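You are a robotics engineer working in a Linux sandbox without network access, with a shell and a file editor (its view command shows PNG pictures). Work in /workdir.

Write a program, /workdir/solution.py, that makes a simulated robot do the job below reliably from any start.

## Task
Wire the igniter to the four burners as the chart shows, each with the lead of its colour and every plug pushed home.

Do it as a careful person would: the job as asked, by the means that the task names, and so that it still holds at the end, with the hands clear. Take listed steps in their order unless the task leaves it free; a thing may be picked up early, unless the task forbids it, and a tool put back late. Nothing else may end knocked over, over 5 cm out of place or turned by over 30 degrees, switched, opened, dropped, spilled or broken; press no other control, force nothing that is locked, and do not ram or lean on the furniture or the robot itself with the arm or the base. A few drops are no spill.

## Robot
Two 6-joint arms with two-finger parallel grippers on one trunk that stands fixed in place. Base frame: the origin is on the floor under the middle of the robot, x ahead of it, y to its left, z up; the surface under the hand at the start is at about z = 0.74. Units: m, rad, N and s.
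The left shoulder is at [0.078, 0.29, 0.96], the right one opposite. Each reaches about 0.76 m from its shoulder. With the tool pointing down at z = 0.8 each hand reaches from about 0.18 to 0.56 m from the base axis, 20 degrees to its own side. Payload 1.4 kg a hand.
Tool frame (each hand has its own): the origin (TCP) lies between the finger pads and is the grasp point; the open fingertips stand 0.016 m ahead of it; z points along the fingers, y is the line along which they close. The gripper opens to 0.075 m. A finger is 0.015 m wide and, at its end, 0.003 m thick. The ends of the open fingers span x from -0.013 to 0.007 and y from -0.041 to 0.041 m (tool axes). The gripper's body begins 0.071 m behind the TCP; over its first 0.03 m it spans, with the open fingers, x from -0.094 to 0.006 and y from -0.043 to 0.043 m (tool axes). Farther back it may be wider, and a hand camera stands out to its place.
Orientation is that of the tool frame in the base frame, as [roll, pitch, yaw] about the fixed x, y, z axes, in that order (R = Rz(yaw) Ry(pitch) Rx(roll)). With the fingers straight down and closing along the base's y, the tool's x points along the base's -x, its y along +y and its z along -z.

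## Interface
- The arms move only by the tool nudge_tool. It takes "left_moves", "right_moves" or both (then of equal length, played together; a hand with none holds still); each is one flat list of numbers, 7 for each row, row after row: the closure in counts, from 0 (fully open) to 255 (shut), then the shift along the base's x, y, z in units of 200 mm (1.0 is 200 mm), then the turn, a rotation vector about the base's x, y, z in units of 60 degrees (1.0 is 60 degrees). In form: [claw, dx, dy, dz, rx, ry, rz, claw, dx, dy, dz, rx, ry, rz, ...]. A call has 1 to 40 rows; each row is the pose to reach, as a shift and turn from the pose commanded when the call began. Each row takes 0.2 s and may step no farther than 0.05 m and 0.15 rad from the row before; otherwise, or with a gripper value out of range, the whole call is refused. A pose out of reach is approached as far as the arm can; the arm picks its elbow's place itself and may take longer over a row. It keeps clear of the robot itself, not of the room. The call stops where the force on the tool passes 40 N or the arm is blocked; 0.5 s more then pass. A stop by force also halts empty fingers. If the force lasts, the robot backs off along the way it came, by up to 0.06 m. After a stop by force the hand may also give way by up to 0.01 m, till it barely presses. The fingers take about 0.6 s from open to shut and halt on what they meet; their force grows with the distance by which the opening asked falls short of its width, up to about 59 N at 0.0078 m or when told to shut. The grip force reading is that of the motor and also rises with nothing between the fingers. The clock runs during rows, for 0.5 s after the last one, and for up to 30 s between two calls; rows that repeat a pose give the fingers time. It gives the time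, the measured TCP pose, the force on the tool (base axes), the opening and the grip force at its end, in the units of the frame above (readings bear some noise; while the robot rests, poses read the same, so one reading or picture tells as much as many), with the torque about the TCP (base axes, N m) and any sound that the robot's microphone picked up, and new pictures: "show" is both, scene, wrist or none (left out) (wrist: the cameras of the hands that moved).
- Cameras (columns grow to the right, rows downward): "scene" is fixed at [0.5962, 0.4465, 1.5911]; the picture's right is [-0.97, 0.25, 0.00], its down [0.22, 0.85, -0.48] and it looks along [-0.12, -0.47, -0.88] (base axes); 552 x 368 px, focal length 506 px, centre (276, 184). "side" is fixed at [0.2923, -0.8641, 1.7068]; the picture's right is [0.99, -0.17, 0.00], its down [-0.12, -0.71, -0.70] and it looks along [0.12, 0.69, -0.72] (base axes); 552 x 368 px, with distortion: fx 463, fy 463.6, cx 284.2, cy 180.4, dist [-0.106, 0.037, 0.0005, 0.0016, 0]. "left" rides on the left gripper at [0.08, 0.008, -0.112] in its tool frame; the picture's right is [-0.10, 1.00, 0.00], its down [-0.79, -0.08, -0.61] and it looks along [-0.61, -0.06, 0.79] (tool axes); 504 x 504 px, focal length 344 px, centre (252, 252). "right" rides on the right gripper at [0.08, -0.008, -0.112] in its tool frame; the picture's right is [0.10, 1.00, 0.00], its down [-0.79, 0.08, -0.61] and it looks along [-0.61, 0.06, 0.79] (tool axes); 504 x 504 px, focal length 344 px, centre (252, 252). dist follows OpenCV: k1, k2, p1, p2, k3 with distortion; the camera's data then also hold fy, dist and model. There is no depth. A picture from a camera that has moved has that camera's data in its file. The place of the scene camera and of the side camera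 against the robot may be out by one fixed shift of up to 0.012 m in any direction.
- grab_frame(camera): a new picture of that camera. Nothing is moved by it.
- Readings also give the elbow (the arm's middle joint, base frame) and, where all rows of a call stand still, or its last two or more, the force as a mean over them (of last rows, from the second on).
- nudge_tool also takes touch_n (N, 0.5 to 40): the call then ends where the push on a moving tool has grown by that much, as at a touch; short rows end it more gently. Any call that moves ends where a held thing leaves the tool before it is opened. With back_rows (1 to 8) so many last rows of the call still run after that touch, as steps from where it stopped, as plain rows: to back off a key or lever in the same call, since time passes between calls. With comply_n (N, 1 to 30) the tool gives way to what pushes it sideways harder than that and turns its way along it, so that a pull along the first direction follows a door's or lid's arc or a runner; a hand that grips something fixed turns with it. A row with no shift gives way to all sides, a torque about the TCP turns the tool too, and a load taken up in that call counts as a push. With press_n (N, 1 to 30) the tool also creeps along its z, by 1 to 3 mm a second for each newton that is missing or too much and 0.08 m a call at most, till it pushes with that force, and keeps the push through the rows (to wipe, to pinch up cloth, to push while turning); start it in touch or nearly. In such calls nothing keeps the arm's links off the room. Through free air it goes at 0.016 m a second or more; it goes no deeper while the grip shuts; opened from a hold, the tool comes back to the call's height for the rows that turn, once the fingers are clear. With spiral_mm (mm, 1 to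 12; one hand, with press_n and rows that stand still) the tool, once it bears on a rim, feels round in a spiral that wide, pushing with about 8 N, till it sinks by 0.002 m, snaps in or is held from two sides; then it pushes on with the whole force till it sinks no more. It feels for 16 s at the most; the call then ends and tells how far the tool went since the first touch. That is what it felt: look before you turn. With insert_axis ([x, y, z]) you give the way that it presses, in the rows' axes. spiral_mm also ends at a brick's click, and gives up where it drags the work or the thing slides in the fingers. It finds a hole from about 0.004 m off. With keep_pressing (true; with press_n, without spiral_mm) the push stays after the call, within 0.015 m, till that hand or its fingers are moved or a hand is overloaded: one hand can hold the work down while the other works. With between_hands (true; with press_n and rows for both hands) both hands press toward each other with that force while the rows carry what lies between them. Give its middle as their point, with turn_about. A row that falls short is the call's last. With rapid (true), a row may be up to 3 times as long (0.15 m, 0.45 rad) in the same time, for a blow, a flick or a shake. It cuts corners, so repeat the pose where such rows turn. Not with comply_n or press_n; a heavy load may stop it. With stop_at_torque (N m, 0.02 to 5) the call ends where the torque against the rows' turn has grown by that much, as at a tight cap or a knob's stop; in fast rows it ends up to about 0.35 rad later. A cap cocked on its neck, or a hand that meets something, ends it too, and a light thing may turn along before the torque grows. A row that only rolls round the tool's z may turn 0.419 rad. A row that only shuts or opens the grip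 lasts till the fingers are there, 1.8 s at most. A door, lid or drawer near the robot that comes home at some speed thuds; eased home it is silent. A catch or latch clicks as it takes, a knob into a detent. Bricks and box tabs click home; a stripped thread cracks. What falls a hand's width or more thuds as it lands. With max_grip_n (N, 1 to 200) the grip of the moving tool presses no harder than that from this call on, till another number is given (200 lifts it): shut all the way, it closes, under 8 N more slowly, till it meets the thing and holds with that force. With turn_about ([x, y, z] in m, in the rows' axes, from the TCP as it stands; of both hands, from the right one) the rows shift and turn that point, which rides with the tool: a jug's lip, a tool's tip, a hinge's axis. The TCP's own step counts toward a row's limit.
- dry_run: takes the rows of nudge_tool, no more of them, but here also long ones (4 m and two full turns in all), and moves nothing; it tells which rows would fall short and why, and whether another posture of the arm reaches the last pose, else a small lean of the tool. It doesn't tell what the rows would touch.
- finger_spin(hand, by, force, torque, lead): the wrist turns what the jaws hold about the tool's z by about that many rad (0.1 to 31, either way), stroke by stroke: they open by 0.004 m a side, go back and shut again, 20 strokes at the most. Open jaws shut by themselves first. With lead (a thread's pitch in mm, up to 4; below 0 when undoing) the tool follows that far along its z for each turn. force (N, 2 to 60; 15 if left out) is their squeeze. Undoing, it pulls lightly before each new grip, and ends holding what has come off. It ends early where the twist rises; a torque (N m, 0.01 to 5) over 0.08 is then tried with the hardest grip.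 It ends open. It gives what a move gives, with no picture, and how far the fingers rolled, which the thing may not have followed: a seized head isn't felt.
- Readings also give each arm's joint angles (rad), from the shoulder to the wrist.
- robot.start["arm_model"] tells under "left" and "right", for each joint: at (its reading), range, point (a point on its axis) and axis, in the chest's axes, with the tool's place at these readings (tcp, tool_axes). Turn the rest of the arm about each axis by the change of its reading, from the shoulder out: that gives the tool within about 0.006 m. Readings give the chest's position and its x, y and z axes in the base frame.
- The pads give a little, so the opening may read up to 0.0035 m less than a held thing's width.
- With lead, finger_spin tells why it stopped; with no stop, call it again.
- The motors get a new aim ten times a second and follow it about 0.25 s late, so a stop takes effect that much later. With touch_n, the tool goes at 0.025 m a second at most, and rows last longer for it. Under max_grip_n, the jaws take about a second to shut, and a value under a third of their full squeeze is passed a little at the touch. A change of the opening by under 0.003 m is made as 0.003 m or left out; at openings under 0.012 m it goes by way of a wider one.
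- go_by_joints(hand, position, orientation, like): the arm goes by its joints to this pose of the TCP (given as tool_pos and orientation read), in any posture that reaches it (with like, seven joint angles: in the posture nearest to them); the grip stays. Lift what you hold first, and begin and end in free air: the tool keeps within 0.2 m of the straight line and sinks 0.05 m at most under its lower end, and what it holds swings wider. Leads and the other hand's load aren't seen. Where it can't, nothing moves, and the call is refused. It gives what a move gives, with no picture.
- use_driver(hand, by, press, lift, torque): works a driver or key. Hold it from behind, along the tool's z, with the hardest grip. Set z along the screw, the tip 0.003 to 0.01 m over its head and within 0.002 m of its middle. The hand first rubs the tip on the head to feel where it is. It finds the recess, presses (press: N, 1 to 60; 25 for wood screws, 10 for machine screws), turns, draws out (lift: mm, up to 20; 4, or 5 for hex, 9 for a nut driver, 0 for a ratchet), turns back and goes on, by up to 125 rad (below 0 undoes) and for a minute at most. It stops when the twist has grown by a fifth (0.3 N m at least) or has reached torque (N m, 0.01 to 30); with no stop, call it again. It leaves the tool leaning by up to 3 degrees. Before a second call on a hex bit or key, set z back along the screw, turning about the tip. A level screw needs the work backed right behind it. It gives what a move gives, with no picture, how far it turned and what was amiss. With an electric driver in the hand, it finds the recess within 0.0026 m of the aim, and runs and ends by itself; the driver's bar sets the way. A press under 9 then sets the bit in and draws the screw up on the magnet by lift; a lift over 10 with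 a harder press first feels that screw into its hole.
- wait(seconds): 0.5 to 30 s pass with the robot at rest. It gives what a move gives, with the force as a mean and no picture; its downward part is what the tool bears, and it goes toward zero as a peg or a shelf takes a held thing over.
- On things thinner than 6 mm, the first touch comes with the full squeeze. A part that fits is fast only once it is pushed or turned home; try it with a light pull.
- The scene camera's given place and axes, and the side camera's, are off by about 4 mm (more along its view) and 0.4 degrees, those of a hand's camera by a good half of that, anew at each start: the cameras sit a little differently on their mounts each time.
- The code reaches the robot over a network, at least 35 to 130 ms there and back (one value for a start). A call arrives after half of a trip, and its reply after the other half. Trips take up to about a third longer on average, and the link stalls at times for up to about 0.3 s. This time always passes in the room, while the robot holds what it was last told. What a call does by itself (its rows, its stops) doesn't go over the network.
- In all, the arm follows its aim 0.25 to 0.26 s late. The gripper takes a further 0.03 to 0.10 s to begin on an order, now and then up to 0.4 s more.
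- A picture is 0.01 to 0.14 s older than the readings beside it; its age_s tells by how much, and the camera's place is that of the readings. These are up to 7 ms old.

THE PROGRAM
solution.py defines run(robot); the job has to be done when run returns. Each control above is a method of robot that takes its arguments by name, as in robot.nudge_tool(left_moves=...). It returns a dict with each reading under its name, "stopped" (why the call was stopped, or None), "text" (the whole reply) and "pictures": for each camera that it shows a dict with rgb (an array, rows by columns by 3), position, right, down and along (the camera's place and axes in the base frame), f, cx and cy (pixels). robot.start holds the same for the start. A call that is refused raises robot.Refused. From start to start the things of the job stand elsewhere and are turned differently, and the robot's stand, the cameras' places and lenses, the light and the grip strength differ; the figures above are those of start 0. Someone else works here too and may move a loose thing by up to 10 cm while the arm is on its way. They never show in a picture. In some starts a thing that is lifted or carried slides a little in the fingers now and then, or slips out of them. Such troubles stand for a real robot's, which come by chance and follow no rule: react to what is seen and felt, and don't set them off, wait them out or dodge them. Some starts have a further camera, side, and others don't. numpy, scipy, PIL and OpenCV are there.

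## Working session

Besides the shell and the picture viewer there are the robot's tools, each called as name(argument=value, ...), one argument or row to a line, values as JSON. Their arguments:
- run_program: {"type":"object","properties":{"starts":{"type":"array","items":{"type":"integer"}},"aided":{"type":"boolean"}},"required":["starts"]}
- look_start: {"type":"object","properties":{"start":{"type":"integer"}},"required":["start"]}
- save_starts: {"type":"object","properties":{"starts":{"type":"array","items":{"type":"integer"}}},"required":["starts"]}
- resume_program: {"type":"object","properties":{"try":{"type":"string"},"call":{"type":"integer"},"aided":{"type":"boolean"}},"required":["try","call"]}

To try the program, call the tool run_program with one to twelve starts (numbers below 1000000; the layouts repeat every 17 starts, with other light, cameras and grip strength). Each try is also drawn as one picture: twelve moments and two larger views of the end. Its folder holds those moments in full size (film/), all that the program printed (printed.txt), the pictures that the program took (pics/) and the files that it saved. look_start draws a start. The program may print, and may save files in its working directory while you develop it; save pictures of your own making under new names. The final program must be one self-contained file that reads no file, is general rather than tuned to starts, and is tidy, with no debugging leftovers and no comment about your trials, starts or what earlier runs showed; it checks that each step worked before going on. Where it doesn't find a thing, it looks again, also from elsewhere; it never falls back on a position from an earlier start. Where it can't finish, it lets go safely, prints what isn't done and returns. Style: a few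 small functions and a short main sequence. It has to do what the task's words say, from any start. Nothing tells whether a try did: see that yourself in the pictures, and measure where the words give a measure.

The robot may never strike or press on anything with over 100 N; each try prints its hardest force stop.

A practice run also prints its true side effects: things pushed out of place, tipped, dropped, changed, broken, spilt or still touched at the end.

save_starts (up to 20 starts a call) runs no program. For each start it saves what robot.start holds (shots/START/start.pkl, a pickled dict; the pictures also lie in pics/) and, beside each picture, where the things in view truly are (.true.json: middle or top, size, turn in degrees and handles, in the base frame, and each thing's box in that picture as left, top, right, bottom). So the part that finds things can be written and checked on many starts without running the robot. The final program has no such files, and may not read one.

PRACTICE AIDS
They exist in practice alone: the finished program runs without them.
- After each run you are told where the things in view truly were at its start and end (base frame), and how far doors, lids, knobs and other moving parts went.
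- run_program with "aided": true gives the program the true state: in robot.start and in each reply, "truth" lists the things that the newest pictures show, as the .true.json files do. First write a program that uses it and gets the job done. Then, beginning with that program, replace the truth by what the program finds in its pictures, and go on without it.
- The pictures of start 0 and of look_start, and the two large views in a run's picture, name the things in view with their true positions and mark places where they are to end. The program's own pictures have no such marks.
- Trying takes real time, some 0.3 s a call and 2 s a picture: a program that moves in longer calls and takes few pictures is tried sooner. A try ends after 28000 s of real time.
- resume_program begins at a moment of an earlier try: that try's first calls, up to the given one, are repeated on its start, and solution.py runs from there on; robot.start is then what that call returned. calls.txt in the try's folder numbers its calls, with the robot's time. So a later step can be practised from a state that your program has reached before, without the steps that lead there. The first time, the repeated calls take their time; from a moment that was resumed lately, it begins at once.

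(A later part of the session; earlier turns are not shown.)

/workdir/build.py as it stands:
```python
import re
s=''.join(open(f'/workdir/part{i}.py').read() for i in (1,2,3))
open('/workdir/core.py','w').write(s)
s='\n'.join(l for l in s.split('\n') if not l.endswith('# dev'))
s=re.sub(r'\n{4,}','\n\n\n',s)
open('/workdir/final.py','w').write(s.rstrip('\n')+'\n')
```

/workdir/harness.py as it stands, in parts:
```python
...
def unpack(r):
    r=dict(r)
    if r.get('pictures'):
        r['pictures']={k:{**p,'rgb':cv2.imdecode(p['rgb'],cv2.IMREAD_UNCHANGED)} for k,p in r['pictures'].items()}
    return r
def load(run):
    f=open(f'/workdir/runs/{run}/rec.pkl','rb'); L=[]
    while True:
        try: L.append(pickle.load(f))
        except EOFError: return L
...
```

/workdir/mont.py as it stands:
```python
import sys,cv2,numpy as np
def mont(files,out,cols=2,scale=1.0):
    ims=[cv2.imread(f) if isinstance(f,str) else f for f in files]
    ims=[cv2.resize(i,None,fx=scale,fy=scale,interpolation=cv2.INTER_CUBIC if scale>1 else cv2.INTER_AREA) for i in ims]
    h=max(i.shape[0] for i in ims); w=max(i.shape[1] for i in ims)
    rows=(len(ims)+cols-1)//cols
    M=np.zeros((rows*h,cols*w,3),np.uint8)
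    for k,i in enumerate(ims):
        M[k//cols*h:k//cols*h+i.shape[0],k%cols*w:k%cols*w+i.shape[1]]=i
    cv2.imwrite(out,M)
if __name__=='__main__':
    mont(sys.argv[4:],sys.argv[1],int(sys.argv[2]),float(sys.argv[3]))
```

run_program(
  starts=[102,103,104,105,106,107,108,109,110,111,112,113],
  aided=true,
)

```text
start 102: the program ran to its end; ended at 732 s after 270 calls; force stops 0; side effects: none; picture: runs/035_start102/film.png
truly, at the start (base frame, m): red ignition lead middle [0.377, 0.01, 0.743]; red lead plug middle [0.379, 0.207, 0.746], turned 2.0 degrees; red lead plug middle [0.391, -0.186, 0.746], turned -178.0 degrees; yellow ignition lead middle [0.337, -0.075, 0.743]; yellow lead plug middle [0.296, 0.117, 0.746], turned 13.0 degrees; yellow lead plug middle [0.393, -0.264, 0.746], turned -166.0 degrees; blue ignition lead middle [0.322, 0.09, 0.744]; blue lead plug middle [0.333, 0.287, 0.746], turned -2.0 degrees; blue lead plug middle [0.292, -0.103, 0.747], turned 156.0 degrees; white ignition lead middle [0.431, 0.039, 0.743]; white lead plug middle [0.45, 0.235, 0.746], turned -3.0 degrees; white lead plug middle [0.428, -0.158, 0.746], turned 177.0 degrees
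truly, at the end (base frame, m): red ignition lead middle [0.373, 0.082, 0.758]; red lead plug middle [0.466, 0.186, 0.776], turned -89.0 degrees; red lead plug middle [0.467, -0.02, 0.775], turned -90.0 degrees; yellow ignition lead middle [0.372, -0.079, 0.759]; yellow lead plug middle [0.467, 0.02, 0.776], turned -89.0 degrees; yellow lead plug middle [0.467, -0.185, 0.776], turned -92.0 degrees; blue ignition lead middle [0.37, -0.025, 0.756]; blue lead plug middle [0.467, 0.06, 0.776], turned -90.0 degrees; blue lead plug middle [0.467, -0.118, 0.776], turned -90.0 degrees; white ignition lead middle [0.37, 0.029, 0.757]; white lead plug middle [0.467, 0.118, 0.776], turned -90.0 degrees; white lead plug middle [0.467, -0.06, 0.776], turned -90.0 degrees
FAKE ['r', 'w', 'b', 'y', 'r', 'w', 'b', 'y']

start 103: the program ran to its end; ended at 725 s after 275 calls; force stops 0; side effects: none; picture: runs/035_start103/film.png
truly, at the start (base frame, m): red ignition lead middle [0.43, 0.0, 0.743]; red lead plug middle [0.45, 0.196, 0.746], turned -6.0 degrees; red lead plug middle [0.435, -0.196, 0.746], turned -180.0 degrees; yellow ignition lead middle [0.323, 0.025, 0.743]; yellow lead plug middle [0.329, 0.221, 0.746], turned 1.0 degrees; yellow lead plug middle [0.333, -0.172, 0.746], turned -180.0 degrees; blue ignition lead middle [0.411, 0.084, 0.743]; blue lead plug middle [0.449, 0.277, 0.746], turned -9.0 degrees; blue lead plug middle [0.389, -0.112, 0.746], turned 171.0 degrees; white ignition lead middle [0.475, 0.05, 0.743]; white lead plug middle [0.49, 0.246, 0.746], turned -2.0 degrees; white lead plug middle [0.475, -0.147, 0.746], turned 178.0 degrees
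truly, at the end (base frame, m): red ignition lead middle [0.418, -0.099, 0.758]; red lead plug middle [0.517, -0.02, 0.776], turned -90.0 degrees; red lead plug middle [0.517, -0.186, 0.776], turned -90.0 degrees; yellow ignition lead middle [0.418, 0.028, 0.762]; yellow lead plug middle [0.517, 0.118, 0.776], turned -90.0 degrees; yellow lead plug middle [0.517, -0.06, 0.776], turned -90.0 degrees; blue ignition lead middle [0.455, 0.062, 0.768]; blue lead plug middle [0.516, 0.184, 0.776], turned -84.0 degrees; blue lead plug middle [0.516, 0.06, 0.776], turned -90.0 degrees; white ignition lead middle [0.416, -0.047, 0.758]; white lead plug middle [0.517, 0.02, 0.776], turned -90.0 degrees; white lead plug middle [0.516, -0.118, 0.777], turned -89.0 degrees
FAKE ['b', 'y', 'b', 'w', 'r', 'y', 'w', 'r']

start 104: the program ran to its end; ended at 773 s after 302 calls; force stops 0; side effects: none; picture: runs/035_start104/film.png
truly, at the start (base frame, m): red ignition lead middle [0.502, 0.01, 0.743]; red lead plug middle [0.492, 0.207, 0.746], turned 6.0 degrees; red lead plug middle [0.527, -0.186, 0.746], turned -171.0 degrees; yellow ignition lead middle [0.358, 0.187, 0.743]; yellow lead plug middle [0.368, 0.384, 0.746], turned -1.0 degrees; yellow lead plug middle [0.364, -0.01, 0.746], turned 179.0 degrees; blue ignition lead middle [0.406, 0.128, 0.743]; blue lead plug middle [0.411, 0.325, 0.746], turned 1.0 degrees; blue lead plug middle [0.416, -0.068, 0.746], turned -179.0 degrees; white ignition lead middle [0.469, 0.168, 0.743]; white lead plug middle [0.468, 0.365, 0.746], turned 3.0 degrees; white lead plug middle [0.485, -0.028, 0.746], turned -177.0 degrees
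truly, at the end (base frame, m): red ignition lead middle [0.416, 0.018, 0.764]; red lead plug middle [0.516, 0.04, 0.776], turned -90.0 degrees; red lead plug middle [0.517, -0.018, 0.776], turned -90.0 degrees; yellow ignition lead middle [0.415, 0.149, 0.758]; yellow lead plug middle [0.517, 0.218, 0.776], turned -90.0 degrees; yellow lead plug middle [0.517, 0.08, 0.776], turned -90.0 degrees; blue ignition lead middle [0.415, 0.222, 0.756]; blue lead plug middle [0.516, 0.286, 0.776], turned -90.0 degrees; blue lead plug middle [0.517, 0.16, 0.776], turned -90.0 degrees; white ignition lead middle [0.425, 0.017, 0.754]; white lead plug middle [0.517, 0.12, 0.776], turned -90.0 degrees; white lead plug middle [0.516, -0.086, 0.775], turned -90.0 degrees
FAKE ['b', 'y', 'b', 'w', 'y', 'r', 'r', 'w']
Trying again: the fingers did not close on the cable alone

start 105: the program ran to its end; ended at 720 s after 272 calls; force stops 0; side effects: none; picture: runs/035_start105/film.png
truly, at the start (base frame, m): red ignition lead middle [0.36, -0.118, 0.743]; red lead plug middle [0.372, 0.079, 0.746], turned -1.0 degrees; red lead plug middle [0.364, -0.315, 0.746], turned 179.0 degrees; yellow ignition lead middle [0.265, -0.106, 0.743]; yellow lead plug middle [0.265, 0.091, 0.746], turned 2.0 degrees; yellow lead plug middle [0.28, -0.303, 0.746], turned -178.0 degrees; blue ignition lead middle [0.442, 0.052, 0.743]; blue lead plug middle [0.451, 0.247, 0.746], turned -2.0 degrees; blue lead plug middle [0.45, -0.143, 0.746], turned 174.0 degrees; white ignition lead middle [0.43, -0.127, 0.744]; white lead plug middle [0.447, 0.068, 0.747], turned 3.0 degrees; white lead plug middle [0.431, -0.323, 0.746], turned -177.0 degrees
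truly, at the end (base frame, m): red ignition lead middle [0.374, 0.032, 0.758]; red lead plug middle [0.467, 0.136, 0.776], turned -90.0 degrees; red lead plug middle [0.467, -0.07, 0.776], turned -90.0 degrees; yellow ignition lead middle [0.363, 0.037, 0.758]; yellow lead plug middle [0.467, 0.068, 0.776], turned -90.0 degrees; yellow lead plug middle [0.467, 0.01, 0.776], turned -90.0 degrees; blue ignition lead middle [0.378, -0.105, 0.763]; blue lead plug middle [0.467, -0.168, 0.776], turned -90.0 degrees; blue lead plug middle [0.467, -0.11, 0.776], turned -90.0 degrees; white ignition lead middle [0.374, -0.133, 0.757]; white lead plug middle [0.467, -0.03, 0.776], turned -90.0 degrees; white lead plug middle [0.467, -0.236, 0.776], turned -90.0 degrees
FAKE ['r', 'y', 'y', 'w', 'r', 'b', 'b', 'w']

start 106: the program ran to its end; ended at 698 s after 270 calls; force stops 0; side effects: none; picture: runs/035_start106/film.png
truly, at the start (base frame, m): red ignition lead middle [0.408, -0.114, 0.744]; red lead plug middle [0.446, 0.076, 0.746], turned -7.0 degrees; red lead plug middle [0.41, -0.309, 0.746], turned -175.0 degrees; yellow ignition lead middle [0.324, 0.02, 0.743]; yellow lead plug middle [0.362, 0.214, 0.746], turned -8.0 degrees; yellow lead plug middle [0.304, -0.175, 0.746], turned 178.0 degrees; blue ignition lead middle [0.341, -0.129, 0.743]; blue lead plug middle [0.377, 0.063, 0.746], turned -11.0 degrees; blue lead plug middle [0.341, -0.325, 0.746], turned -179.0 degrees; white ignition lead middle [0.404, -0.037, 0.743]; white lead plug middle [0.402, 0.156, 0.746], turned -1.0 degrees; white lead plug middle [0.448, -0.226, 0.746], turned -170.0 degrees
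truly, at the end (base frame, m): red ignition lead middle [0.373, 0.03, 0.758]; red lead plug middle [0.467, 0.136, 0.776], turned -89.0 degrees; red lead plug middle [0.467, -0.07, 0.776], turned -90.0 degrees; yellow ignition lead middle [0.369, -0.021, 0.758]; yellow lead plug middle [0.467, 0.068, 0.776], turned -90.0 degrees; yellow lead plug middle [0.467, -0.11, 0.776], turned -90.0 degrees; blue ignition lead middle [0.366, -0.099, 0.757]; blue lead plug middle [0.467, -0.03, 0.776], turned -90.0 degrees; blue lead plug middle [0.467, -0.168, 0.776], turned -90.0 degrees; white ignition lead middle [0.383, -0.112, 0.755]; white lead plug middle [0.467, 0.01, 0.776], turned -89.0 degrees; white lead plug middle [0.467, -0.236, 0.776], turned -90.0 degrees
FAKE ['r', 'y', 'w', 'b', 'r', 'y', 'b', 'w']

start 107: the program ran to its end; ended at 738 s after 278 calls; force stops 0; side effects: none; picture: runs/035_start107/film.png
truly, at the start (base frame, m): red ignition lead middle [0.383, 0.019, 0.746]; red lead plug middle [0.329, 0.209, 0.746], turned 100.0 degrees; red lead plug middle [0.462, -0.163, 0.746], turned 129.0 degrees; yellow ignition lead middle [0.302, -0.036, 0.743]; yellow lead plug middle [0.308, 0.161, 0.746], turned 1.0 degrees; yellow lead plug middle [0.313, -0.233, 0.746], turned -179.0 degrees; blue ignition lead middle [0.341, 0.062, 0.743]; blue lead plug middle [0.415, 0.239, 0.746], turned -26.0 degrees; blue lead plug middle [0.331, -0.129, 0.746], turned -175.0 degrees; white ignition lead middle [0.438, -0.109, 0.743]; white lead plug middle [0.446, 0.087, 0.746], turned 11.0 degrees; white lead plug middle [0.418, -0.305, 0.746], turned 175.0 degrees
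truly, at the end (base frame, m): red ignition lead middle [0.364, 0.015, 0.76]; red lead plug middle [0.467, 0.068, 0.776], turned -113.0 degrees; red lead plug middle [0.467, -0.03, 0.776], turned -71.0 degrees; yellow ignition lead middle [0.364, 0.071, 0.759]; yellow lead plug middle [0.467, 0.136, 0.776], turned -90.0 degrees; yellow lead plug middle [0.467, 0.01, 0.776], turned -90.0 degrees; blue ignition lead middle [0.368, -0.153, 0.757]; blue lead plug middle [0.467, -0.07, 0.776], turned -90.0 degrees; blue lead plug middle [0.467, -0.236, 0.775], turned -90.0 degrees; white ignition lead middle [0.385, -0.098, 0.761]; white lead plug middle [0.467, -0.11, 0.776], turned -90.0 degrees; white lead plug middle [0.467, -0.168, 0.775], turned -28.0 degrees
FAKE ['y', 'r', 'y', 'r', 'b', 'w', 'w', 'b']

start 108: the program ran to its end; ended at 738 s after 276 calls; force stops 0; side effects: none; picture: runs/035_start108/film.png
truly, at the start (base frame, m): red ignition lead middle [0.419, 0.068, 0.744]; red lead plug middle [0.427, 0.26, 0.746], turned -11.0 degrees; red lead plug middle [0.463, -0.12, 0.746], turned -170.0 degrees; yellow ignition lead middle [0.282, 0.02, 0.743]; yellow lead plug middle [0.311, 0.214, 0.746], turned -6.0 degrees; yellow lead plug middle [0.268, -0.177, 0.746], turned 174.0 degrees; blue ignition lead middle [0.33, -0.112, 0.743]; blue lead plug middle [0.346, 0.084, 0.746], turned -2.0 degrees; blue lead plug middle [0.329, -0.309, 0.746], turned 178.0 degrees; white ignition lead middle [0.419, 0.002, 0.743]; white lead plug middle [0.455, 0.193, 0.746], turned 2.0 degrees; white lead plug middle [0.411, -0.192, 0.746], turned -172.0 degrees
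truly, at the end (base frame, m): red ignition lead middle [0.367, -0.012, 0.759]; red lead plug middle [0.467, 0.068, 0.776], turned -89.0 degrees; red lead plug middle [0.466, -0.07, 0.776], turned -90.0 degrees; yellow ignition lead middle [0.365, -0.097, 0.761]; yellow lead plug middle [0.467, -0.03, 0.776], turned -89.0 degrees; yellow lead plug middle [0.466, -0.168, 0.775], turned -89.0 degrees; blue ignition lead middle [0.365, 0.071, 0.757]; blue lead plug middle [0.467, 0.136, 0.776], turned -89.0 degrees; blue lead plug middle [0.466, 0.01, 0.775], turned -89.0 degrees; white ignition lead middle [0.379, -0.138, 0.762]; white lead plug middle [0.467, -0.11, 0.776], turned -90.0 degrees; white lead plug middle [0.466, -0.236, 0.775], turned 90.0 degrees
FAKE ['b', 'r', 'b', 'y', 'r', 'w', 'y', 'w']

start 109: the program ran to its end; ended at 745 s after 283 calls; force stops 0; side effects: none; picture: runs/035_start109/film.png
truly, at the start (base frame, m): red ignition lead middle [0.422, -0.153, 0.744]; red lead plug middle [0.38, 0.04, 0.747], turned 9.0 degrees; red lead plug middle [0.46, -0.344, 0.746], turned 175.0 degrees; yellow ignition lead middle [0.388, -0.209, 0.743]; yellow lead plug middle [0.444, -0.02, 0.746], turned -12.0 degrees; yellow lead plug middle [0.346, -0.402, 0.746], turned 169.0 degrees; blue ignition lead middle [0.353, -0.184, 0.743]; blue lead plug middle [0.333, 0.01, 0.746], turned 4.0 degrees; blue lead plug middle [0.407, -0.372, 0.746], turned -167.0 degrees; white ignition lead middle [0.37, -0.092, 0.744]; white lead plug middle [0.402, 0.103, 0.746], turned -6.0 degrees; white lead plug middle [0.356, -0.288, 0.748], turned 176.0 degrees
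truly, at the end (base frame, m): red ignition lead middle [0.381, -0.16, 0.76]; red lead plug middle [0.467, -0.04, 0.776], turned -90.0 degrees; red lead plug middle [0.467, -0.286, 0.776], turned -90.0 degrees; yellow ignition lead middle [0.375, -0.136, 0.756]; yellow lead plug middle [0.467, -0.12, 0.776], turned -90.0 degrees; yellow lead plug middle [0.467, -0.218, 0.776], turned -90.0 degrees; blue ignition lead middle [0.377, -0.07, 0.759]; blue lead plug middle [0.467, 0.018, 0.776], turned -89.0 degrees; blue lead plug middle [0.466, -0.08, 0.776], turned -89.0 degrees; white ignition lead middle [0.382, -0.04, 0.758]; white lead plug middle [0.467, 0.086, 0.775], turned -90.0 degrees; white lead plug middle [0.467, -0.16, 0.776], turned -90.0 degrees
FAKE ['w', 'b', 'r', 'b', 'y', 'w', 'y', 'r']

start 110: the program ran to its end; ended at 803 s after 303 calls; force stops 0; side effects: none; picture: runs/035_start110/film.png
truly, at the start (base frame, m): red ignition lead middle [0.386, -0.114, 0.743]; red lead plug middle [0.383, 0.083, 0.746], turned 3.0 degrees; red lead plug middle [0.404, -0.31, 0.746], turned -177.0 degrees; yellow ignition lead middle [0.29, -0.134, 0.744]; yellow lead plug middle [0.314, 0.061, 0.747], turned -3.0 degrees; yellow lead plug middle [0.288, -0.33, 0.746], turned 179.0 degrees; blue ignition lead middle [0.302, 0.002, 0.743]; blue lead plug middle [0.286, 0.198, 0.746], turned 4.0 degrees; blue lead plug middle [0.335, -0.192, 0.746], turned -173.0 degrees; white ignition lead middle [0.435, -0.022, 0.743]; white lead plug middle [0.441, 0.175, 0.746], turned 1.0 degrees; white lead plug middle [0.445, -0.219, 0.746], turned -179.0 degrees; wiring chart middle [0.69, 0.071, 0.873], turned -89.0 degrees
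truly, at the end (base frame, m): red ignition lead middle [0.4, 0.013, 0.764]; red lead plug middle [0.466, 0.134, 0.776], turned -84.0 degrees; red lead plug middle [0.467, 0.01, 0.775], turned -90.0 degrees; yellow ignition lead middle [0.365, -0.108, 0.764]; yellow lead plug middle [0.467, -0.03, 0.776], turned -89.0 degrees; yellow lead plug middle [0.467, -0.168, 0.776], turned -90.0 degrees; blue ignition lead middle [0.395, -0.12, 0.766]; blue lead plug middle [0.467, -0.11, 0.776], turned -91.0 degrees; blue lead plug middle [0.467, -0.235, 0.776], turned -93.0 degrees; white ignition lead middle [0.368, 0.012, 0.759]; white lead plug middle [0.467, 0.068, 0.776], turned -90.0 degrees; white lead plug middle [0.466, -0.07, 0.775], turned -90.0 degrees
FAKE ['r', 'w', 'r', 'y', 'w', 'b', 'y', 'b']

start 111: the program ran to its end; ended at 720 s after 266 calls; force stops 0; side effects: none; picture: runs/035_start111/film.png
truly, at the start (base frame, m): red ignition lead middle [0.427, 0.0, 0.743]; red lead plug middle [0.435, 0.197, 0.746], turned 0.0 degrees; red lead plug middle [0.435, -0.197, 0.746], turned 180.0 degrees; yellow ignition lead middle [0.32, 0.005, 0.743]; yellow lead plug middle [0.332, 0.202, 0.746], turned 0.0 degrees; yellow lead plug middle [0.313, -0.192, 0.746], turned 172.0 degrees; blue ignition lead middle [0.352, -0.058, 0.743]; blue lead plug middle [0.394, 0.135, 0.746], turned -10.0 degrees; blue lead plug middle [0.325, -0.253, 0.746], turned 170.0 degrees; white ignition lead middle [0.46, -0.101, 0.743]; white lead plug middle [0.458, 0.096, 0.746], turned 3.0 degrees; white lead plug middle [0.478, -0.297, 0.746], turned -177.0 degrees
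truly, at the end (base frame, m): red ignition lead middle [0.432, -0.062, 0.757]; red lead plug middle [0.517, 0.06, 0.776], turned -90.0 degrees; red lead plug middle [0.517, -0.186, 0.776], turned -90.0 degrees; yellow ignition lead middle [0.422, 0.082, 0.761]; yellow lead plug middle [0.517, 0.186, 0.776], turned -90.0 degrees; yellow lead plug middle [0.517, -0.02, 0.776], turned -90.0 degrees; blue ignition lead middle [0.414, 0.068, 0.757]; blue lead plug middle [0.517, 0.118, 0.776], turned -90.0 degrees; blue lead plug middle [0.517, 0.02, 0.776], turned -90.0 degrees; white ignition lead middle [0.414, -0.087, 0.758]; white lead plug middle [0.517, -0.06, 0.776], turned -90.0 degrees; white lead plug middle [0.517, -0.118, 0.776], turned -90.0 degrees
FAKE ['y', 'b', 'r', 'b', 'y', 'w', 'w', 'r']

start 112: the program ran to its end; ended at 715 s after 268 calls; force stops 0; side effects: none; picture: runs/035_start112/film.png
truly, at the start (base frame, m): red ignition lead middle [0.478, 0.07, 0.743]; red lead plug middle [0.491, 0.267, 0.746], turned -1.0 degrees; red lead plug middle [0.482, -0.126, 0.746], turned 179.0 degrees; yellow ignition lead middle [0.356, 0.115, 0.743]; yellow lead plug middle [0.394, 0.308, 0.746], turned -9.0 degrees; yellow lead plug middle [0.331, -0.081, 0.746], turned 171.0 degrees; blue ignition lead middle [0.376, -0.04, 0.743]; blue lead plug middle [0.341, 0.154, 0.747], turned 14.0 degrees; blue lead plug middle [0.425, -0.23, 0.746], turned -168.0 degrees; white ignition lead middle [0.446, 0.029, 0.743]; white lead plug middle [0.456, 0.225, 0.746], turned -1.0 degrees; white lead plug middle [0.451, -0.168, 0.746], turned 179.0 degrees
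truly, at the end (base frame, m): red ignition lead middle [0.417, -0.042, 0.758]; red lead plug middle [0.517, 0.02, 0.776], turned -90.0 degrees; red lead plug middle [0.517, -0.118, 0.776], turned -91.0 degrees; yellow ignition lead middle [0.413, 0.09, 0.758]; yellow lead plug middle [0.517, 0.118, 0.776], turned -90.0 degrees; yellow lead plug middle [0.517, 0.06, 0.776], turned -90.0 degrees; blue ignition lead middle [0.415, -0.121, 0.758]; blue lead plug middle [0.517, -0.06, 0.776], turned -90.0 degrees; blue lead plug middle [0.517, -0.186, 0.776], turned -90.0 degrees; white ignition lead middle [0.423, 0.081, 0.758]; white lead plug middle [0.517, 0.186, 0.775], turned -90.0 degrees; white lead plug middle [0.517, -0.02, 0.776], turned -90.0 degrees
FAKE ['w', 'y', 'y', 'r', 'w', 'b', 'r', 'b']

start 113: the program ran to its end; ended at 897 s after 332 calls; force stops 0; side effects: none; picture: runs/035_start113/film.png
truly, at the start (base frame, m): red ignition lead middle [0.377, 0.1, 0.743]; red lead plug middle [0.385, 0.297, 0.746], turned 0.0 degrees; red lead plug middle [0.385, -0.097, 0.746], turned 180.0 degrees; yellow ignition lead middle [0.281, 0.032, 0.743]; yellow lead plug middle [0.305, 0.227, 0.746], turned -5.0 degrees; yellow lead plug middle [0.272, -0.165, 0.746], turned 175.0 degrees; blue ignition lead middle [0.442, -0.014, 0.743]; blue lead plug middle [0.449, 0.181, 0.746], turned 2.0 degrees; blue lead plug middle [0.465, -0.208, 0.746], turned -173.0 degrees; white ignition lead middle [0.41, 0.114, 0.743]; white lead plug middle [0.437, 0.308, 0.746], turned -10.0 degrees; white lead plug middle [0.416, -0.082, 0.746], turned 180.0 degrees
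truly, at the end (base frame, m): red ignition lead middle [0.388, 0.049, 0.761]; red lead plug middle [0.467, 0.12, 0.776], turned -90.0 degrees; red lead plug middle [0.466, -0.085, 0.776], turned -92.0 degrees; yellow ignition lead middle [0.364, 0.032, 0.758]; yellow lead plug middle [0.467, 0.08, 0.776], turned -90.0 degrees; yellow lead plug middle [0.467, -0.018, 0.776], turned -91.0 degrees; blue ignition lead middle [0.388, 0.145, 0.763]; blue lead plug middle [0.466, 0.285, 0.776], turned -87.0 degrees; blue lead plug middle [0.467, 0.04, 0.776], turned -90.0 degrees; white ignition lead middle [0.365, 0.175, 0.755]; white lead plug middle [0.466, 0.218, 0.776], turned -90.0 degrees; white lead plug middle [0.467, 0.16, 0.776], turned -90.0 degrees
FAKE ['b', 'w', 'w', 'r', 'y', 'b', 'y', 'r']
```

```bash
cd /workdir && export OMP_NUM_THREADS=1 && grep "PRESS\|REVOK\|pop\|thud\|stopped\|SETBACK\|out of reach" runs/035_*/log.txt | cut -c1-200; grep -c COVERED runs/035_*/log.txt | tr '\n' ' '; python - <<'E'
import harness,cv2
from mont import mont
ims=[]
for run in ('035_start103','035_start110','034_start88','034_start93','035_start113','035_start102'):
    L=harness.load(run); n=[i for i,l in enumerate(L) if 'left' in (l[2].get('pictures') or {})][-1]
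    p=harness.unpack(L[n][2])['pictures']['left']['rgb'][:400][::-1,::-1,::-1].copy(); ims.append(cv2.putText(p,run,(3,15),0,.5,(0,0,255),2))
mont(ims,'v/a.png',3)
E
grep INSPECT runs/035_start103/log.txt runs/035_start110/log.txt
```

```text
runs/035_start104/log.txt:SETBACK the fingers did not close on the cable alone
runs/035_start107/log.txt:PRESS 6 0.0115 [-0.1  0.6  0.1 -4.4 -5.9 -2.3]
runs/035_start108/log.txt:PRESS 7 0.0118 [-0.4 -0.  -1.1  0.5  2.5 -2.8]
runs/035_start110/log.txt:PRESS 2 0.0117 [-0.3 -0.2 -0.5  1.4  2.1  0.1]
runs/035_start113/log.txt:  [164] t=443.2 heard: pop
runs/035_start113/log.txt:REVOKED 5
runs/035_start102/log.txt:0 runs/035_start103/log.txt:0 runs/035_start104/log.txt:2 runs/035_start105/log.txt:0 runs/035_start106/log.txt:0 runs/035_start107/log.txt:0 runs/035_start108/log.txt:0 runs/035_start109/log.txt:0 runs/035_start110/log.txt:1 runs/035_start111/log.txt:0 runs/035_start112/log.txt:0 runs/035_start113/log.txt:1 runs/035_start103/log.txt:INSPECT left [] 2:-1.2/0.87 0:-0.8/0.75 3:-0.5/0.87 4:-0.8/0.98 5:-0.5/1.05 1:-0.2/0.81
runs/035_start103/log.txt:INSPECT right [] 2:-0.9/1.03 3:-0.1/1.00 6:0.2/0.52 4:-0.3/0.74 7:0.1/0.86 5:0.1/0.86
runs/035_start110/log.txt:INSPECT left [] 2:-2.1/0.80 0:-1.2/0.83 3:-0.5/0.98 4:-1.1/0.98 1:-0.6/0.47 5:-0.6/1.03
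runs/035_start110/log.txt:INSPECT left [] 2:-0.7/0.68 0:-0.9/0.80 3:-0.3/0.95 4:-0.9/0.99 1:-0.3/0.46 5:-0.4/1.05
runs/035_start110/log.txt:INSPECT right [] 2:-0.6/0.95 3:-0.2/0.98 6:-0.2/0.73 4:-0.5/0.85 5:-0.0/0.79 7:-0.0/0.76
```

View /workdir/v/a.png

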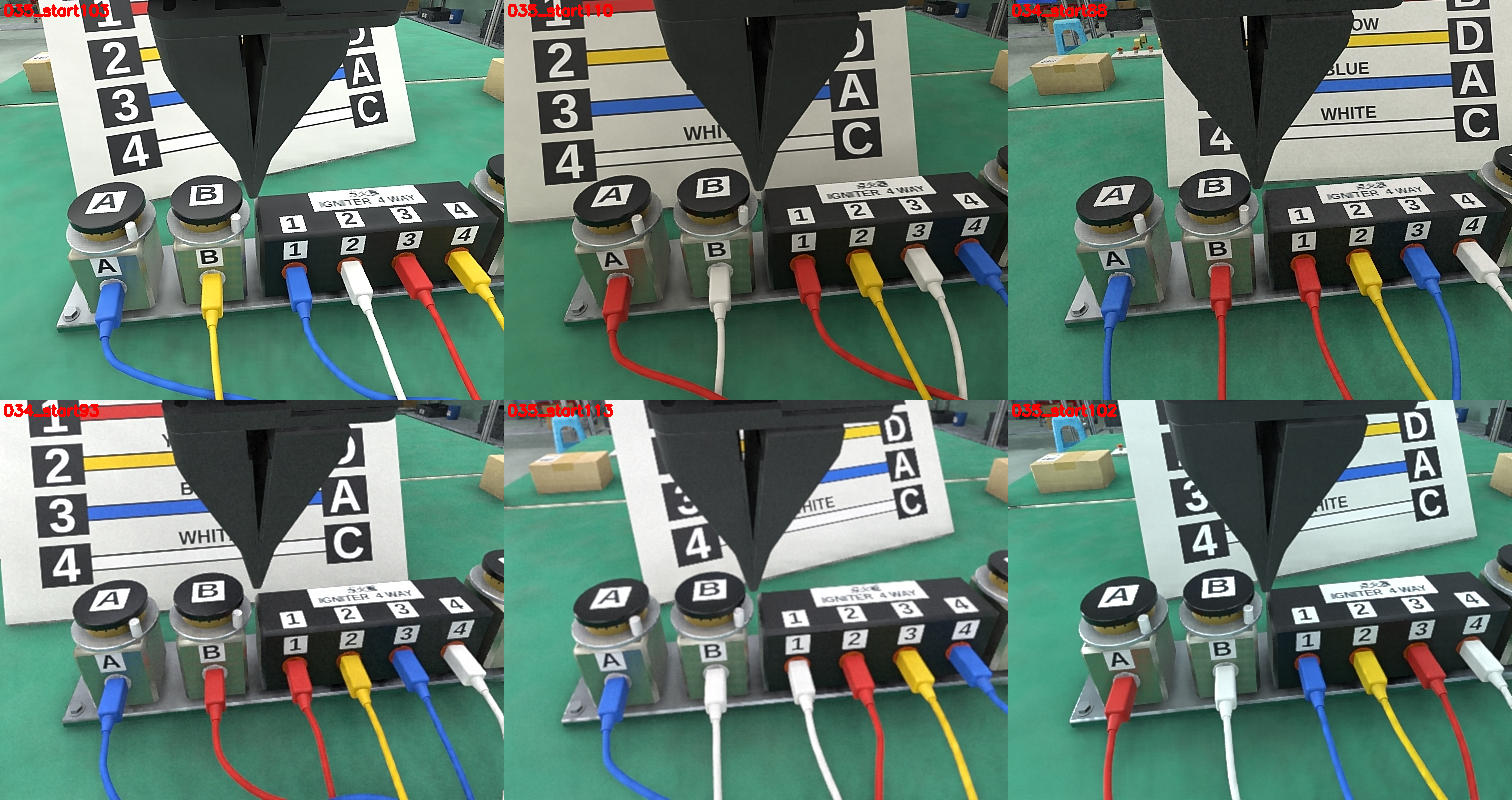

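```bash
cd /workdir && python build.py && wc -l final.py core.py part*.py && cat final.py | head -400
```

```text
  1121 final.py
  1163 core.py
   376 part1.py
   204 part2.py
   583 part3.py
  3447 total
"""Wires the igniter to the four burners as the chart shows.

Every place is given in the frame of the rail that carries them: the origin lies in the middle of
the row of sockets, x points into the sockets, y along the row to the robot's left, and z up.
"""
from collections import namedtuple
from contextlib import suppress
from functools import cache
from itertools import combinations, product

import cv2
import numpy as np
from scipy.ndimage import map_coordinates
from scipy.optimize import least_squares, linear_sum_assignment

X, Y, Z = np.eye(3)
COLOURS = ('red', 'yellow', 'blue', 'white')
SOCKETS = np.outer([.186, .118, .06, .02, -.02, -.06, -.118, -.186], Y)
IGNITER = [2, 3, 4, 5]
TABLE = -.036
LYING = TABLE + .0065
# The rail's plate, the igniter and the two pairs of burners, each by two opposite corners.
RAIL = [np.array(box) for box in ([[-.006, -.233, TABLE], [.07, .233, TABLE + .006]],
                                  [[0, -.081, TABLE], [.055, .081, .034]],
                                  [[-.003, .092, TABLE], [.055, .212, .062]],
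                                  [[-.003, -.212, TABLE], [.055, -.092, .062]])]
# A plug in a socket and the stiff arch of its cable, from that socket.
PLUGGED = np.array([[-.045, -.008, -.008], [0, .008, .008]])
ARCH = np.array([[-.11, -.015, TABLE], [0, .015, -.004]])


class Setback(Exception):
    """A step didn't work out."""


class Covered(Setback):
    """Another cable lies over the plug."""


# Geometry

def frame(position=(0, 0, 0), turn=(0, 0, 0)):
    pose = np.eye(4)
    pose[:3, :3] = cv2.Rodrigues(np.array(turn, float))[0]
    pose[:3, 3] = position
    return pose


def turned(axis, degrees):
    return frame(turn=axis * np.radians(degrees))


def carry(pose, points):
    return np.asarray(points) @ pose[:3, :3].T + pose[:3, 3]


def gap(a, b):
    """The shift and the rotation vector that take pose a to pose b."""
    return np.r_[b[:3, 3] - a[:3, 3], cv2.Rodrigues(b[:3, :3] @ a[:3, :3].T)[0].ravel()]


def distance(a, b):
    return np.linalg.norm(a[:3, 3] - b[:3, 3])


def heading(pose):
    return np.degrees(np.arctan2(pose[1, 0], pose[0, 0]))


def lattice(low, high, step):
    """Points that fill a box, at most a step apart."""
    return np.array(list(product(*(np.linspace(a, b, int((b - a) / step) + 2) for a, b in zip(low, high)))))


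def hand_pose(position, yaw=0, tilt=0):
    """The fingers point down, then lean `tilt` degrees forward; forward is `yaw` degrees from x."""
    return frame(position) @ turned(Z, yaw) @ turned(Y, 180 - tilt)


def view_pose(point, reach, yaw, dip):
    """The hand's pose from which its camera sees a point clear of the fingers, `dip` degrees down."""
    return hand_pose(point, yaw, 74 - dip) @ frame(reach * np.array([.274, 0, -.962]) - [.08, 0, -.112])


# Pictures

def colour_masks(rgb):
    """Sorts the pixels by colour, with the gripper's body as grey and the mat for the brightness."""
    rgb = cv2.GaussianBlur(np.float32(rgb), (0, 0), .6)
    hue, saturation, value = cv2.split(cv2.cvtColor(rgb / np.median(rgb[-60:, 100:-100], axis=(0, 1)), cv2.COLOR_RGB2HSV))
    mat = (hue > 110) & (hue < 185) & (saturation > .11)
    value *= .6 / np.median(value[mat]) if mat.sum() > 2000 else .23
    vivid = (saturation > .28) & (value > .2)
    return {'mat': mat,
            'dark': value < .4,
            'orange': (hue > 8) & (hue < 36) & (saturation > .45) & (value > .25),
            'red': ((hue < 13) | (hue > 335)) & vivid,
            'yellow': (hue > 35) & (hue < 80) & vivid,
            'blue': (hue > 195) & (hue < 245) & vivid,
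            'white': (saturation < .2) & (value > .4)}


class View:
    """A picture from a hand camera, and the joint angles at which it was taken."""

    def __init__(self, arm, picture):
        self.q, self.rgb = arm.measured() + arm.slack * arm.PLAY, picture['rgb']
        self.focal, self.centre = picture['f'], np.array([picture['cx'], picture['cy']]) - .5
        self.camera = arm.pose(self.q) @ arm.mount
        self.masks = colour_masks(self.rgb)
        smooth = cv2.GaussianBlur(np.float32(self.rgb), (0, 0), .8)
        dx, dy = (np.int16(cv2.Sobel(smooth, -1, *order)) for order in ((1, 0), (0, 1)))
        edges = cv2.Canny(dx, dy, 24, 40, L2gradient=True) > 0
        slopes = np.float32(np.stack([dx[edges], dy[edges]], axis=-1))
        steepest = slopes[range(len(slopes)), np.linalg.norm(slopes, axis=2).argmax(1)]
        self.edges, self.normals = np.argwhere(edges)[:, ::-1], steepest / np.linalg.norm(steepest, axis=1)[:, None]

    def project(self, points, camera=None):
        camera = self.camera if camera is None else camera
        local = (np.asarray(points) - camera[:3, 3]) @ camera[:3, :3]
        return local[..., :2] / np.maximum(local[..., 2:], 1e-3) * self.focal + self.centre

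    def falls_on(self, mask, points):
        return map_coordinates(mask, self.project(points).T[::-1], order=0)

    def part(self, mask, pose, points):
        """The share of these points of a pose that falls on a mask."""
        return self.falls_on(mask, carry(pose, points)).mean()

    def foreign(self, colour):
        """The mask of the other leads."""
        return np.any([self.masks[other] for other in COLOURS if other != colour], axis=0) & ~self.masks[colour]

    def shows(self, point, border=15):
        return (np.abs(self.project(point) - self.centre) < self.centre - border).all()

    def rectify(self, image, centre, across, down, half):
        """Samples `image` on a grid in space, `half` steps of `across` and of `down` each way."""
        a, b = np.meshgrid(np.arange(-half[0], half[0] + 1), np.arange(-half[1], half[1] + 1))
        pixels = self.project(centre + a[..., None] * across + b[..., None] * down)
        return cv2.remap(np.float32(image), np.float32(pixels.clip(-9, 9999)), None, cv2.INTER_LINEAR)


def blobs(mask, smallest, largest):
    """The mask's connected parts within a range of areas, each as a mask."""
    count, labels, stats, _ = cv2.connectedComponentsWithStats(np.uint8(mask))
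    return [np.uint8(labels == i) for i in range(1, count) if smallest <= stats[i, cv2.CC_STAT_AREA] <= largest]


def middle(blob):
    x, y, width, height = cv2.boundingRect(blob)
    return np.array([x + (width - 1) / 2, y + (height - 1) / 2])


def corners(box):
    return np.array(list(product(*box.T)))


def orange_rings(view):
    """The pixels of the igniter's four socket rings from left to right, or None."""
    rings = [middle(blob) for blob in blobs(view.masks['orange'], 30, 2000)
             if view.masks['dark'][cv2.dilate(blob, None, iterations=2) > cv2.dilate(blob, None)].mean() > .6]
    for row in map(np.array, combinations(sorted(rings, key=lambda ring: -ring[0]), 4)):
        steps = np.diff(row, axis=0)
        if np.linalg.norm(np.diff(steps, axis=0), axis=1).max() < .35 * np.linalg.norm(steps[1]):
            return row
    return None


def match_rings(view, reach=.005, step=.0004):
    """The pixels of the empty sockets that are in sight near their expected places, by socket."""
    radius = np.hypot(*np.mgrid[-29:30, -29:30]) * step
    template = cv2.GaussianBlur(np.float32((radius < .0092) - 1.3 * (radius < .003)), (0, 0), 1.2)
    margin, rings = int(reach / step), {}
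    for index, socket in enumerate(SOCKETS):
        patch = view.rectify(view.rgb[..., 0], socket, Y * step, Z * step, [29 + margin] * 2)
        score = cv2.matchTemplate(patch, template, cv2.TM_CCOEFF_NORMED)
        _, best, _, (i, j) = cv2.minMaxLoc(score)
        if view.shows(socket) and best > .8 and 0 < min(i, j) and max(i, j) < 2 * margin:
            di, dj = ((a - c) / (a + c - 2 * b) / 2 for a, b, c in (score[j, i - 1:i + 2], score[j - 1:j + 2, i]))
            rings[index] = view.project(socket + step * np.array([0, i + di - margin, j + dj - margin]))
    return rings


def fingertip(views, guess, reach=24):
    """The pixel of a fingertip: the top of what stays dark from picture to picture."""
    corner = guess.astype(int) - reach
    dark = np.all([view.masks['dark'][corner[1]:, corner[0]:][:2 * reach, :2 * reach] for view in views], axis=0)
    rows, columns = np.nonzero(max(blobs(dark, 1, dark.size), key=np.sum))
    return corner + [columns[rows < rows.min() + 3].mean(), rows.min() - .5]


# The chart

def glyph(patch):
    """The bright character in the middle of a patch, cut out and brought to one size and contrast."""
    bright = patch > (patch.min() + patch.max()) / 2 - 1
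    near = np.outer(*map(np.hanning, patch.shape))
    x, y, width, height = cv2.boundingRect(max(blobs(bright, 1, bright.size), key=lambda blob: (blob * near).sum()))
    shape = cv2.GaussianBlur(cv2.resize(patch[y:y + height, x:x + width], (20, 24)), (0, 0), 1.2).ravel()
    return (shape - shape.mean()) / (np.linalg.norm(shape - shape.mean()) + 1e-9)


def socket_labels(sightings):
    """The character over each socket."""
    labels = []
    for index, socket in enumerate(SOCKETS):
        patches = [view.rectify(view.rgb[..., 1], socket + Z * .0215, -Y * .0003, -Z * .0003, (24, 24))
                   for view, rings in sightings if index in rings]
        if not patches:
            raise Setback('a socket is nowhere to be seen')
        labels.append(glyph(255 - np.median(patches, axis=0)))
    return np.array(labels)


def stripes(view, colour):
    """The left and right end of each straight bar of a colour."""
    for blob in blobs(view.masks[colour], 200, 4000):
        pixels = np.argwhere(blob)[:, ::-1]
        centre, (_, _, axes) = pixels.mean(0), np.linalg.svd(pixels - pixels.mean(0), full_matrices=False)
        length, width = np.std((pixels - centre) @ axes.T, axis=0) * 12 ** .5
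        if length > 8 * width and len(pixels) > .8 * length * width:
            along = axes[0] * np.sign(axes[0, 0])
            yield centre + np.outer(np.percentile((pixels - centre) @ along, [99, 1]), along)


def read_chart(view, labels):
    """The colour that each socket is to get, or None where the chart can't be read in this picture.

    The coloured stripes fix the chart's grid; the white one takes the row that reads best."""
    best, wiring = .6, None
    for *bars, white in product(*(stripes(view, colour) for colour in COLOURS[:3]), range(4)):
        ranks = np.argsort(np.argsort([-bar[:, 1].mean() for bar in bars]))
        heights = 40 + 72 * np.r_[ranks + (ranks >= white), white]
        warp = cv2.findHomography(np.concatenate(bars), np.float32([[x, y] for y in heights[:3] for x in (75, 375)]))[0]
        if warp is None:
            continue
        chart = cv2.warpPerspective(np.float32(view.rgb[..., 1]), warp, (450, 300))
        likeness = np.array([glyph(chart[y - 26:y + 27, x - 26:x + 27]) for y in heights for x in (40, 410)]) @ labels.T
        sockets = linear_sum_assignment(likeness, maximize=True)[1]
        worst = likeness[range(8), sockets].min()
        if worst > best and (np.isin(sockets, IGNITER).reshape(4, 2).sum(1) == 1).all():
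            best, wiring = worst, {int(socket): COLOURS[i // 2] for i, socket in enumerate(sockets)}
    return wiring


# Plugs: a plug's frame lies in the middle of its body, with x along the pin.

Plug = namedtuple('Plug', 'colour pose share view', defaults=(0, None))
BODY = np.array([(np.array([.013, .0065, .0065]) - .0009 * (np.arange(3) != i)) * sign
                 for i in range(3) for sign in product((-1, 1), repeat=3)])
INSIDE = lattice((-.01, -.004, -.004), (.01, .004, .004), .002)
TOP = lattice((-.009, -.003, .0065), (.013, .003, .0065), .001)
# How far a plug's six coordinates may be from a guess: on the mat, in the fingers and in a socket.
LOOSE = np.array([.003, .003, .003, .35, .13, .1])
HELD = np.array([.003, .001, .004, .03, .1, .02])
SEATED = np.array([.003, .002, .0005, .3, .02, .04])


def outline(view, pose):
    return cv2.convexHull(np.float32(view.project(carry(pose, BODY))))[:, 0]


def edges_near(view, colour, pose, reach=.012):
    """Edges near a plug with its colour on the inner side: their places and outward normals."""
    hull, margin = outline(view, pose), reach * view.focal / distance(pose, view.camera)
    near = ((view.edges > hull.min(0) - margin) & (view.edges < hull.max(0) + margin)).all(1)
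    points, normals = np.tile(view.edges[near], (2, 1)), np.r_[view.normals[near], -view.normals[near]]
    steps = np.arange(-2.25, 2.3, .5)
    across = (points[:, None] + steps[:, None] * normals[:, None]).clip(0, 2 * view.centre)
    profiles = np.stack([map_coordinates(view.rgb[..., i], across.T[::-1], float, order=1).T for i in range(3)], axis=2)
    weights = np.linalg.norm(np.diff(profiles, axis=1), axis=2) ** 3 + 1e-9
    points = points + (weights @ (steps[1:] - .25) / weights.sum(1))[:, None] * normals
    inside, outside = view.masks[colour], ~view.masks[colour] | view.masks['mat']
    keep = np.all([map_coordinates(mask, (points + step * normals).T[::-1], order=0)
                   for mask, step in ((inside, -4.5), (inside, -2.2), (outside, 2.5))], axis=0)
    return points[keep], normals[keep]


def fit_plug(view, colour, guess, spread, tries=5):
    """Fits a plug's outline to a picture, and tells what share of that outline the picture shows."""
    points, outward = edges_near(view, colour, guess)
    steps = np.repeat([1e-4, 5e-3], 3) / spread

    def pose(x):
        return guess @ frame(x[:3] * spread[:3], x[3:] * spread[3:])

    def misses(x):
        hull = outline(view, pose(x))
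        normals = (np.roll(hull, -1, 0) - hull)[:, ::-1] * [1, -1]
        lengths = np.linalg.norm(normals, axis=1) + 1e-9
        normals /= lengths[:, None]
        beyond = points @ normals.T - (normals * hull).sum(1)
        return beyond.max(1), (normals[beyond.argmax(1)] * outward).sum(1) > .85, lengths.sum()

    def share(x, tolerance):
        miss, alike, length = misses(x)
        return (alike & (np.abs(miss) < tolerance)).sum() / length

    def refined(x):
        for tolerance in (4, 3, 2, 1.5, 1, 1, .7, .7, .7):
            miss, alike, _ = misses(x)
            slopes = np.transpose([(misses(x + step * unit)[0] - miss) / step for step, unit in zip(steps, np.eye(6))])
            weighted = slopes.T * alike / (1 + (miss / tolerance) ** 2) ** 2 / (2 * tolerance) ** 2
            x = x - np.linalg.solve(weighted @ slopes + np.eye(6), weighted @ miss + x)
        return x

    starts = sorted(np.random.default_rng(0).uniform(-2, 2, (60 * tries, 6)), key=lambda x: -share(x, 3))[:tries]
    best = max(map(refined, [np.zeros(6)] + starts), key=lambda x: share(x, .8) - .01 * x @ x)
    return Plug(colour, pose(best), share(best, .8), view)


def plug_template(yaw, step):
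    """A plug with its cable as seen from above, and a border round it."""
    down, across = np.mgrid[-17:18, -17:18] * step
    x, y = np.tensordot(turned(Z, -yaw)[:2, :2], [across, down], 1)
    plug = (abs(x) < .013) & (abs(y) < .0065) | (x < 0) & (x > -.031) & (abs(y) < .0025)
    border = (abs(x) < .031) & (abs(y) < .014) & ~plug & ~((x > 0) & (x < .023) & (abs(y) < .003))
    return np.float32(plug / plug.sum()), np.float32(border / border.sum())


def solid(view, plug):
    """Tells a plug from cables side by side: much of its body has its colour, and no mat shows through."""
    return view.part(view.masks[plug.colour], plug.pose, INSIDE) > .45 and view.part(view.masks['mat'], plug.pose, INSIDE) < .08


def find_plugs(view, colour, boxes, step=.002):
    """The plugs of a colour that a picture shows on the mat, outside of these boxes."""
    centre, half, eye = np.array([-.074, 0, LYING]), np.array([80, 260]), view.camera[:3, 3]
    own, foreign = (view.rectify(mask, centre, X * step, Y * step, half) for mask in (view.masks[colour], view.foreign(colour)))
    for box in boxes:
        rays = corners(box) - eye
        shadow = (eye + rays * (LYING - eye[2]) / rays[:, 2:] - centre)[:, :2] / step + half
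        cv2.fillConvexPoly(own, cv2.convexHull(np.int32(shadow.round())), 0)
    scores = np.array([cv2.filter2D(own, -1, plug - .8 * border, borderType=cv2.BORDER_CONSTANT) / (1 - cv2.filter2D(foreign, -1, plug).clip(0, .4))
                       for plug, border in (plug_template(yaw, step) for yaw in range(0, 360, 15))])
    plugs = []
    while scores.max() > .62 and len(plugs) < 5:
        turn, row, column = np.unravel_index(scores.argmax(), scores.shape)
        scores[:, max(row - 12, 0):row + 13, max(column - 12, 0):column + 13] = 0
        guess = frame(centre + step * np.r_[[column, row] - half, 0]) @ turned(Z, 15 * turn)
        plugs.append(fit_plug(view, colour, guess, LOOSE, tries=2))
    return sorted((plug for plug in plugs if plug.share > .25 and solid(view, plug)), key=lambda plug: -plug.share)


def raised_cables(*sightings):
    """The points above a plug and round it that all its sightings show in the colour of one other lead."""
    points = lattice((-.05, -.05, .008), (.05, .05, .04), .002)
    hits = [[plug.view.falls_on(plug.view.masks[colour], plug.pose[:3, 3] + points) for plug in sightings]
            for colour in COLOURS if colour != sightings[0].colour]
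    return sightings[0].pose[:3, 3] + points[np.all(hits, axis=1).any(0)]


def cable_spots(view, colour):
    """Places on the open mat where a picture shows this colour."""
    spots = lattice((-.21, -.36, TABLE + .003), (-.07, .36, TABLE + .003), .004)
    return spots[view.falls_on(view.masks[colour], spots)]


def free_cable(view, plug):
    """Poses on a plug's cable, with x toward the plug, that have bare mat on both sides."""
    own, core = view.masks[plug.colour], lattice((-.012, -.001, 0), (.012, .001, 0), .002)
    for spot in cable_spots(view, plug.colour):
        ahead = np.degrees(np.arctan2(*(plug.pose[:3, 3] - spot)[1::-1]))
        pose = max((frame(spot) @ turned(Z, ahead + turn) for turn in range(-60, 61, 6)), key=lambda pose: view.part(own, pose, core * 1.8))
        beside = min(view.part(view.masks['mat'], pose, core * [1.1, 4, 0] + Y * side) for side in (-.0115, .0115))
        if view.part(own, pose, core) > .85 and beside > .95 and distance(pose, plug.pose) > .035:
            yield pose


# Arms

class Arm:
    """One arm, moved by its joint angles through a model that is fitted to what its camera sees."""

    JOINTS = [0, 1, 3, 4, 5, 6]
    STIFFNESS = np.array([80, 80, 80, 9.5, 10, 10])
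    STICTION = np.array([4, 10, -16, 12, 3, 5]) * 1e-3
    PLAY = np.array([.0018, 0, 0, 0, 0, 0])
    OPEN = .075
    PARKED = np.array([-.3, -.1, 1.8, 1.35, 1.57, -.3])
    # The model's unknowns: the rail's place and turn, the joints' offsets, their sag under the
    # hand's weight, the hand's shift and turn, and the play that this weight takes up in the wrist.
    USUAL = np.r_[.5, 0, .776, 0, np.zeros(6), .04, 0, 0, np.zeros(6), .0035]
    SPREAD = np.r_[.3, .3, .01, .2, [.035] * 6, .03, .03, .05, [.0015] * 3, [.004] * 3, .0015]

    def __init__(self, robot, side):
        self.robot, self.side, self.reply = robot, side, robot.start
        self.outward = 1 if side == 'left' else -1
        model, picture = robot.start['arm_model'][side], robot.start['pictures'][side]
        chest = frame(robot.start['chest position'])
        chest[:3, :3] = np.transpose(robot.start['chest axes'])
        self.zero, self.limits, points, axes = (np.array(model[key])[self.JOINTS] for key in ('at', 'range', 'point', 'axis'))
        self.points = carry(chest, points)
        self.axes = axes / np.linalg.norm(axes, axis=1)[:, None] @ chest[:3, :3].T
        self.tool = chest @ frame(model['tcp'], cv2.Rodrigues(np.transpose(model['tool_axes']))[0])
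        camera_axes = np.transpose([picture[key] for key in ('right', 'down', 'along')])
        self.mount = np.linalg.inv(self.reading()) @ frame(picture['position'], cv2.Rodrigues(camera_axes)[0])
        self.model, self.sightings = self.USUAL.copy(), {}
        self.command, self.opening, self.slack, self.heard = self.measured(), self.OPEN, 0, ''
```

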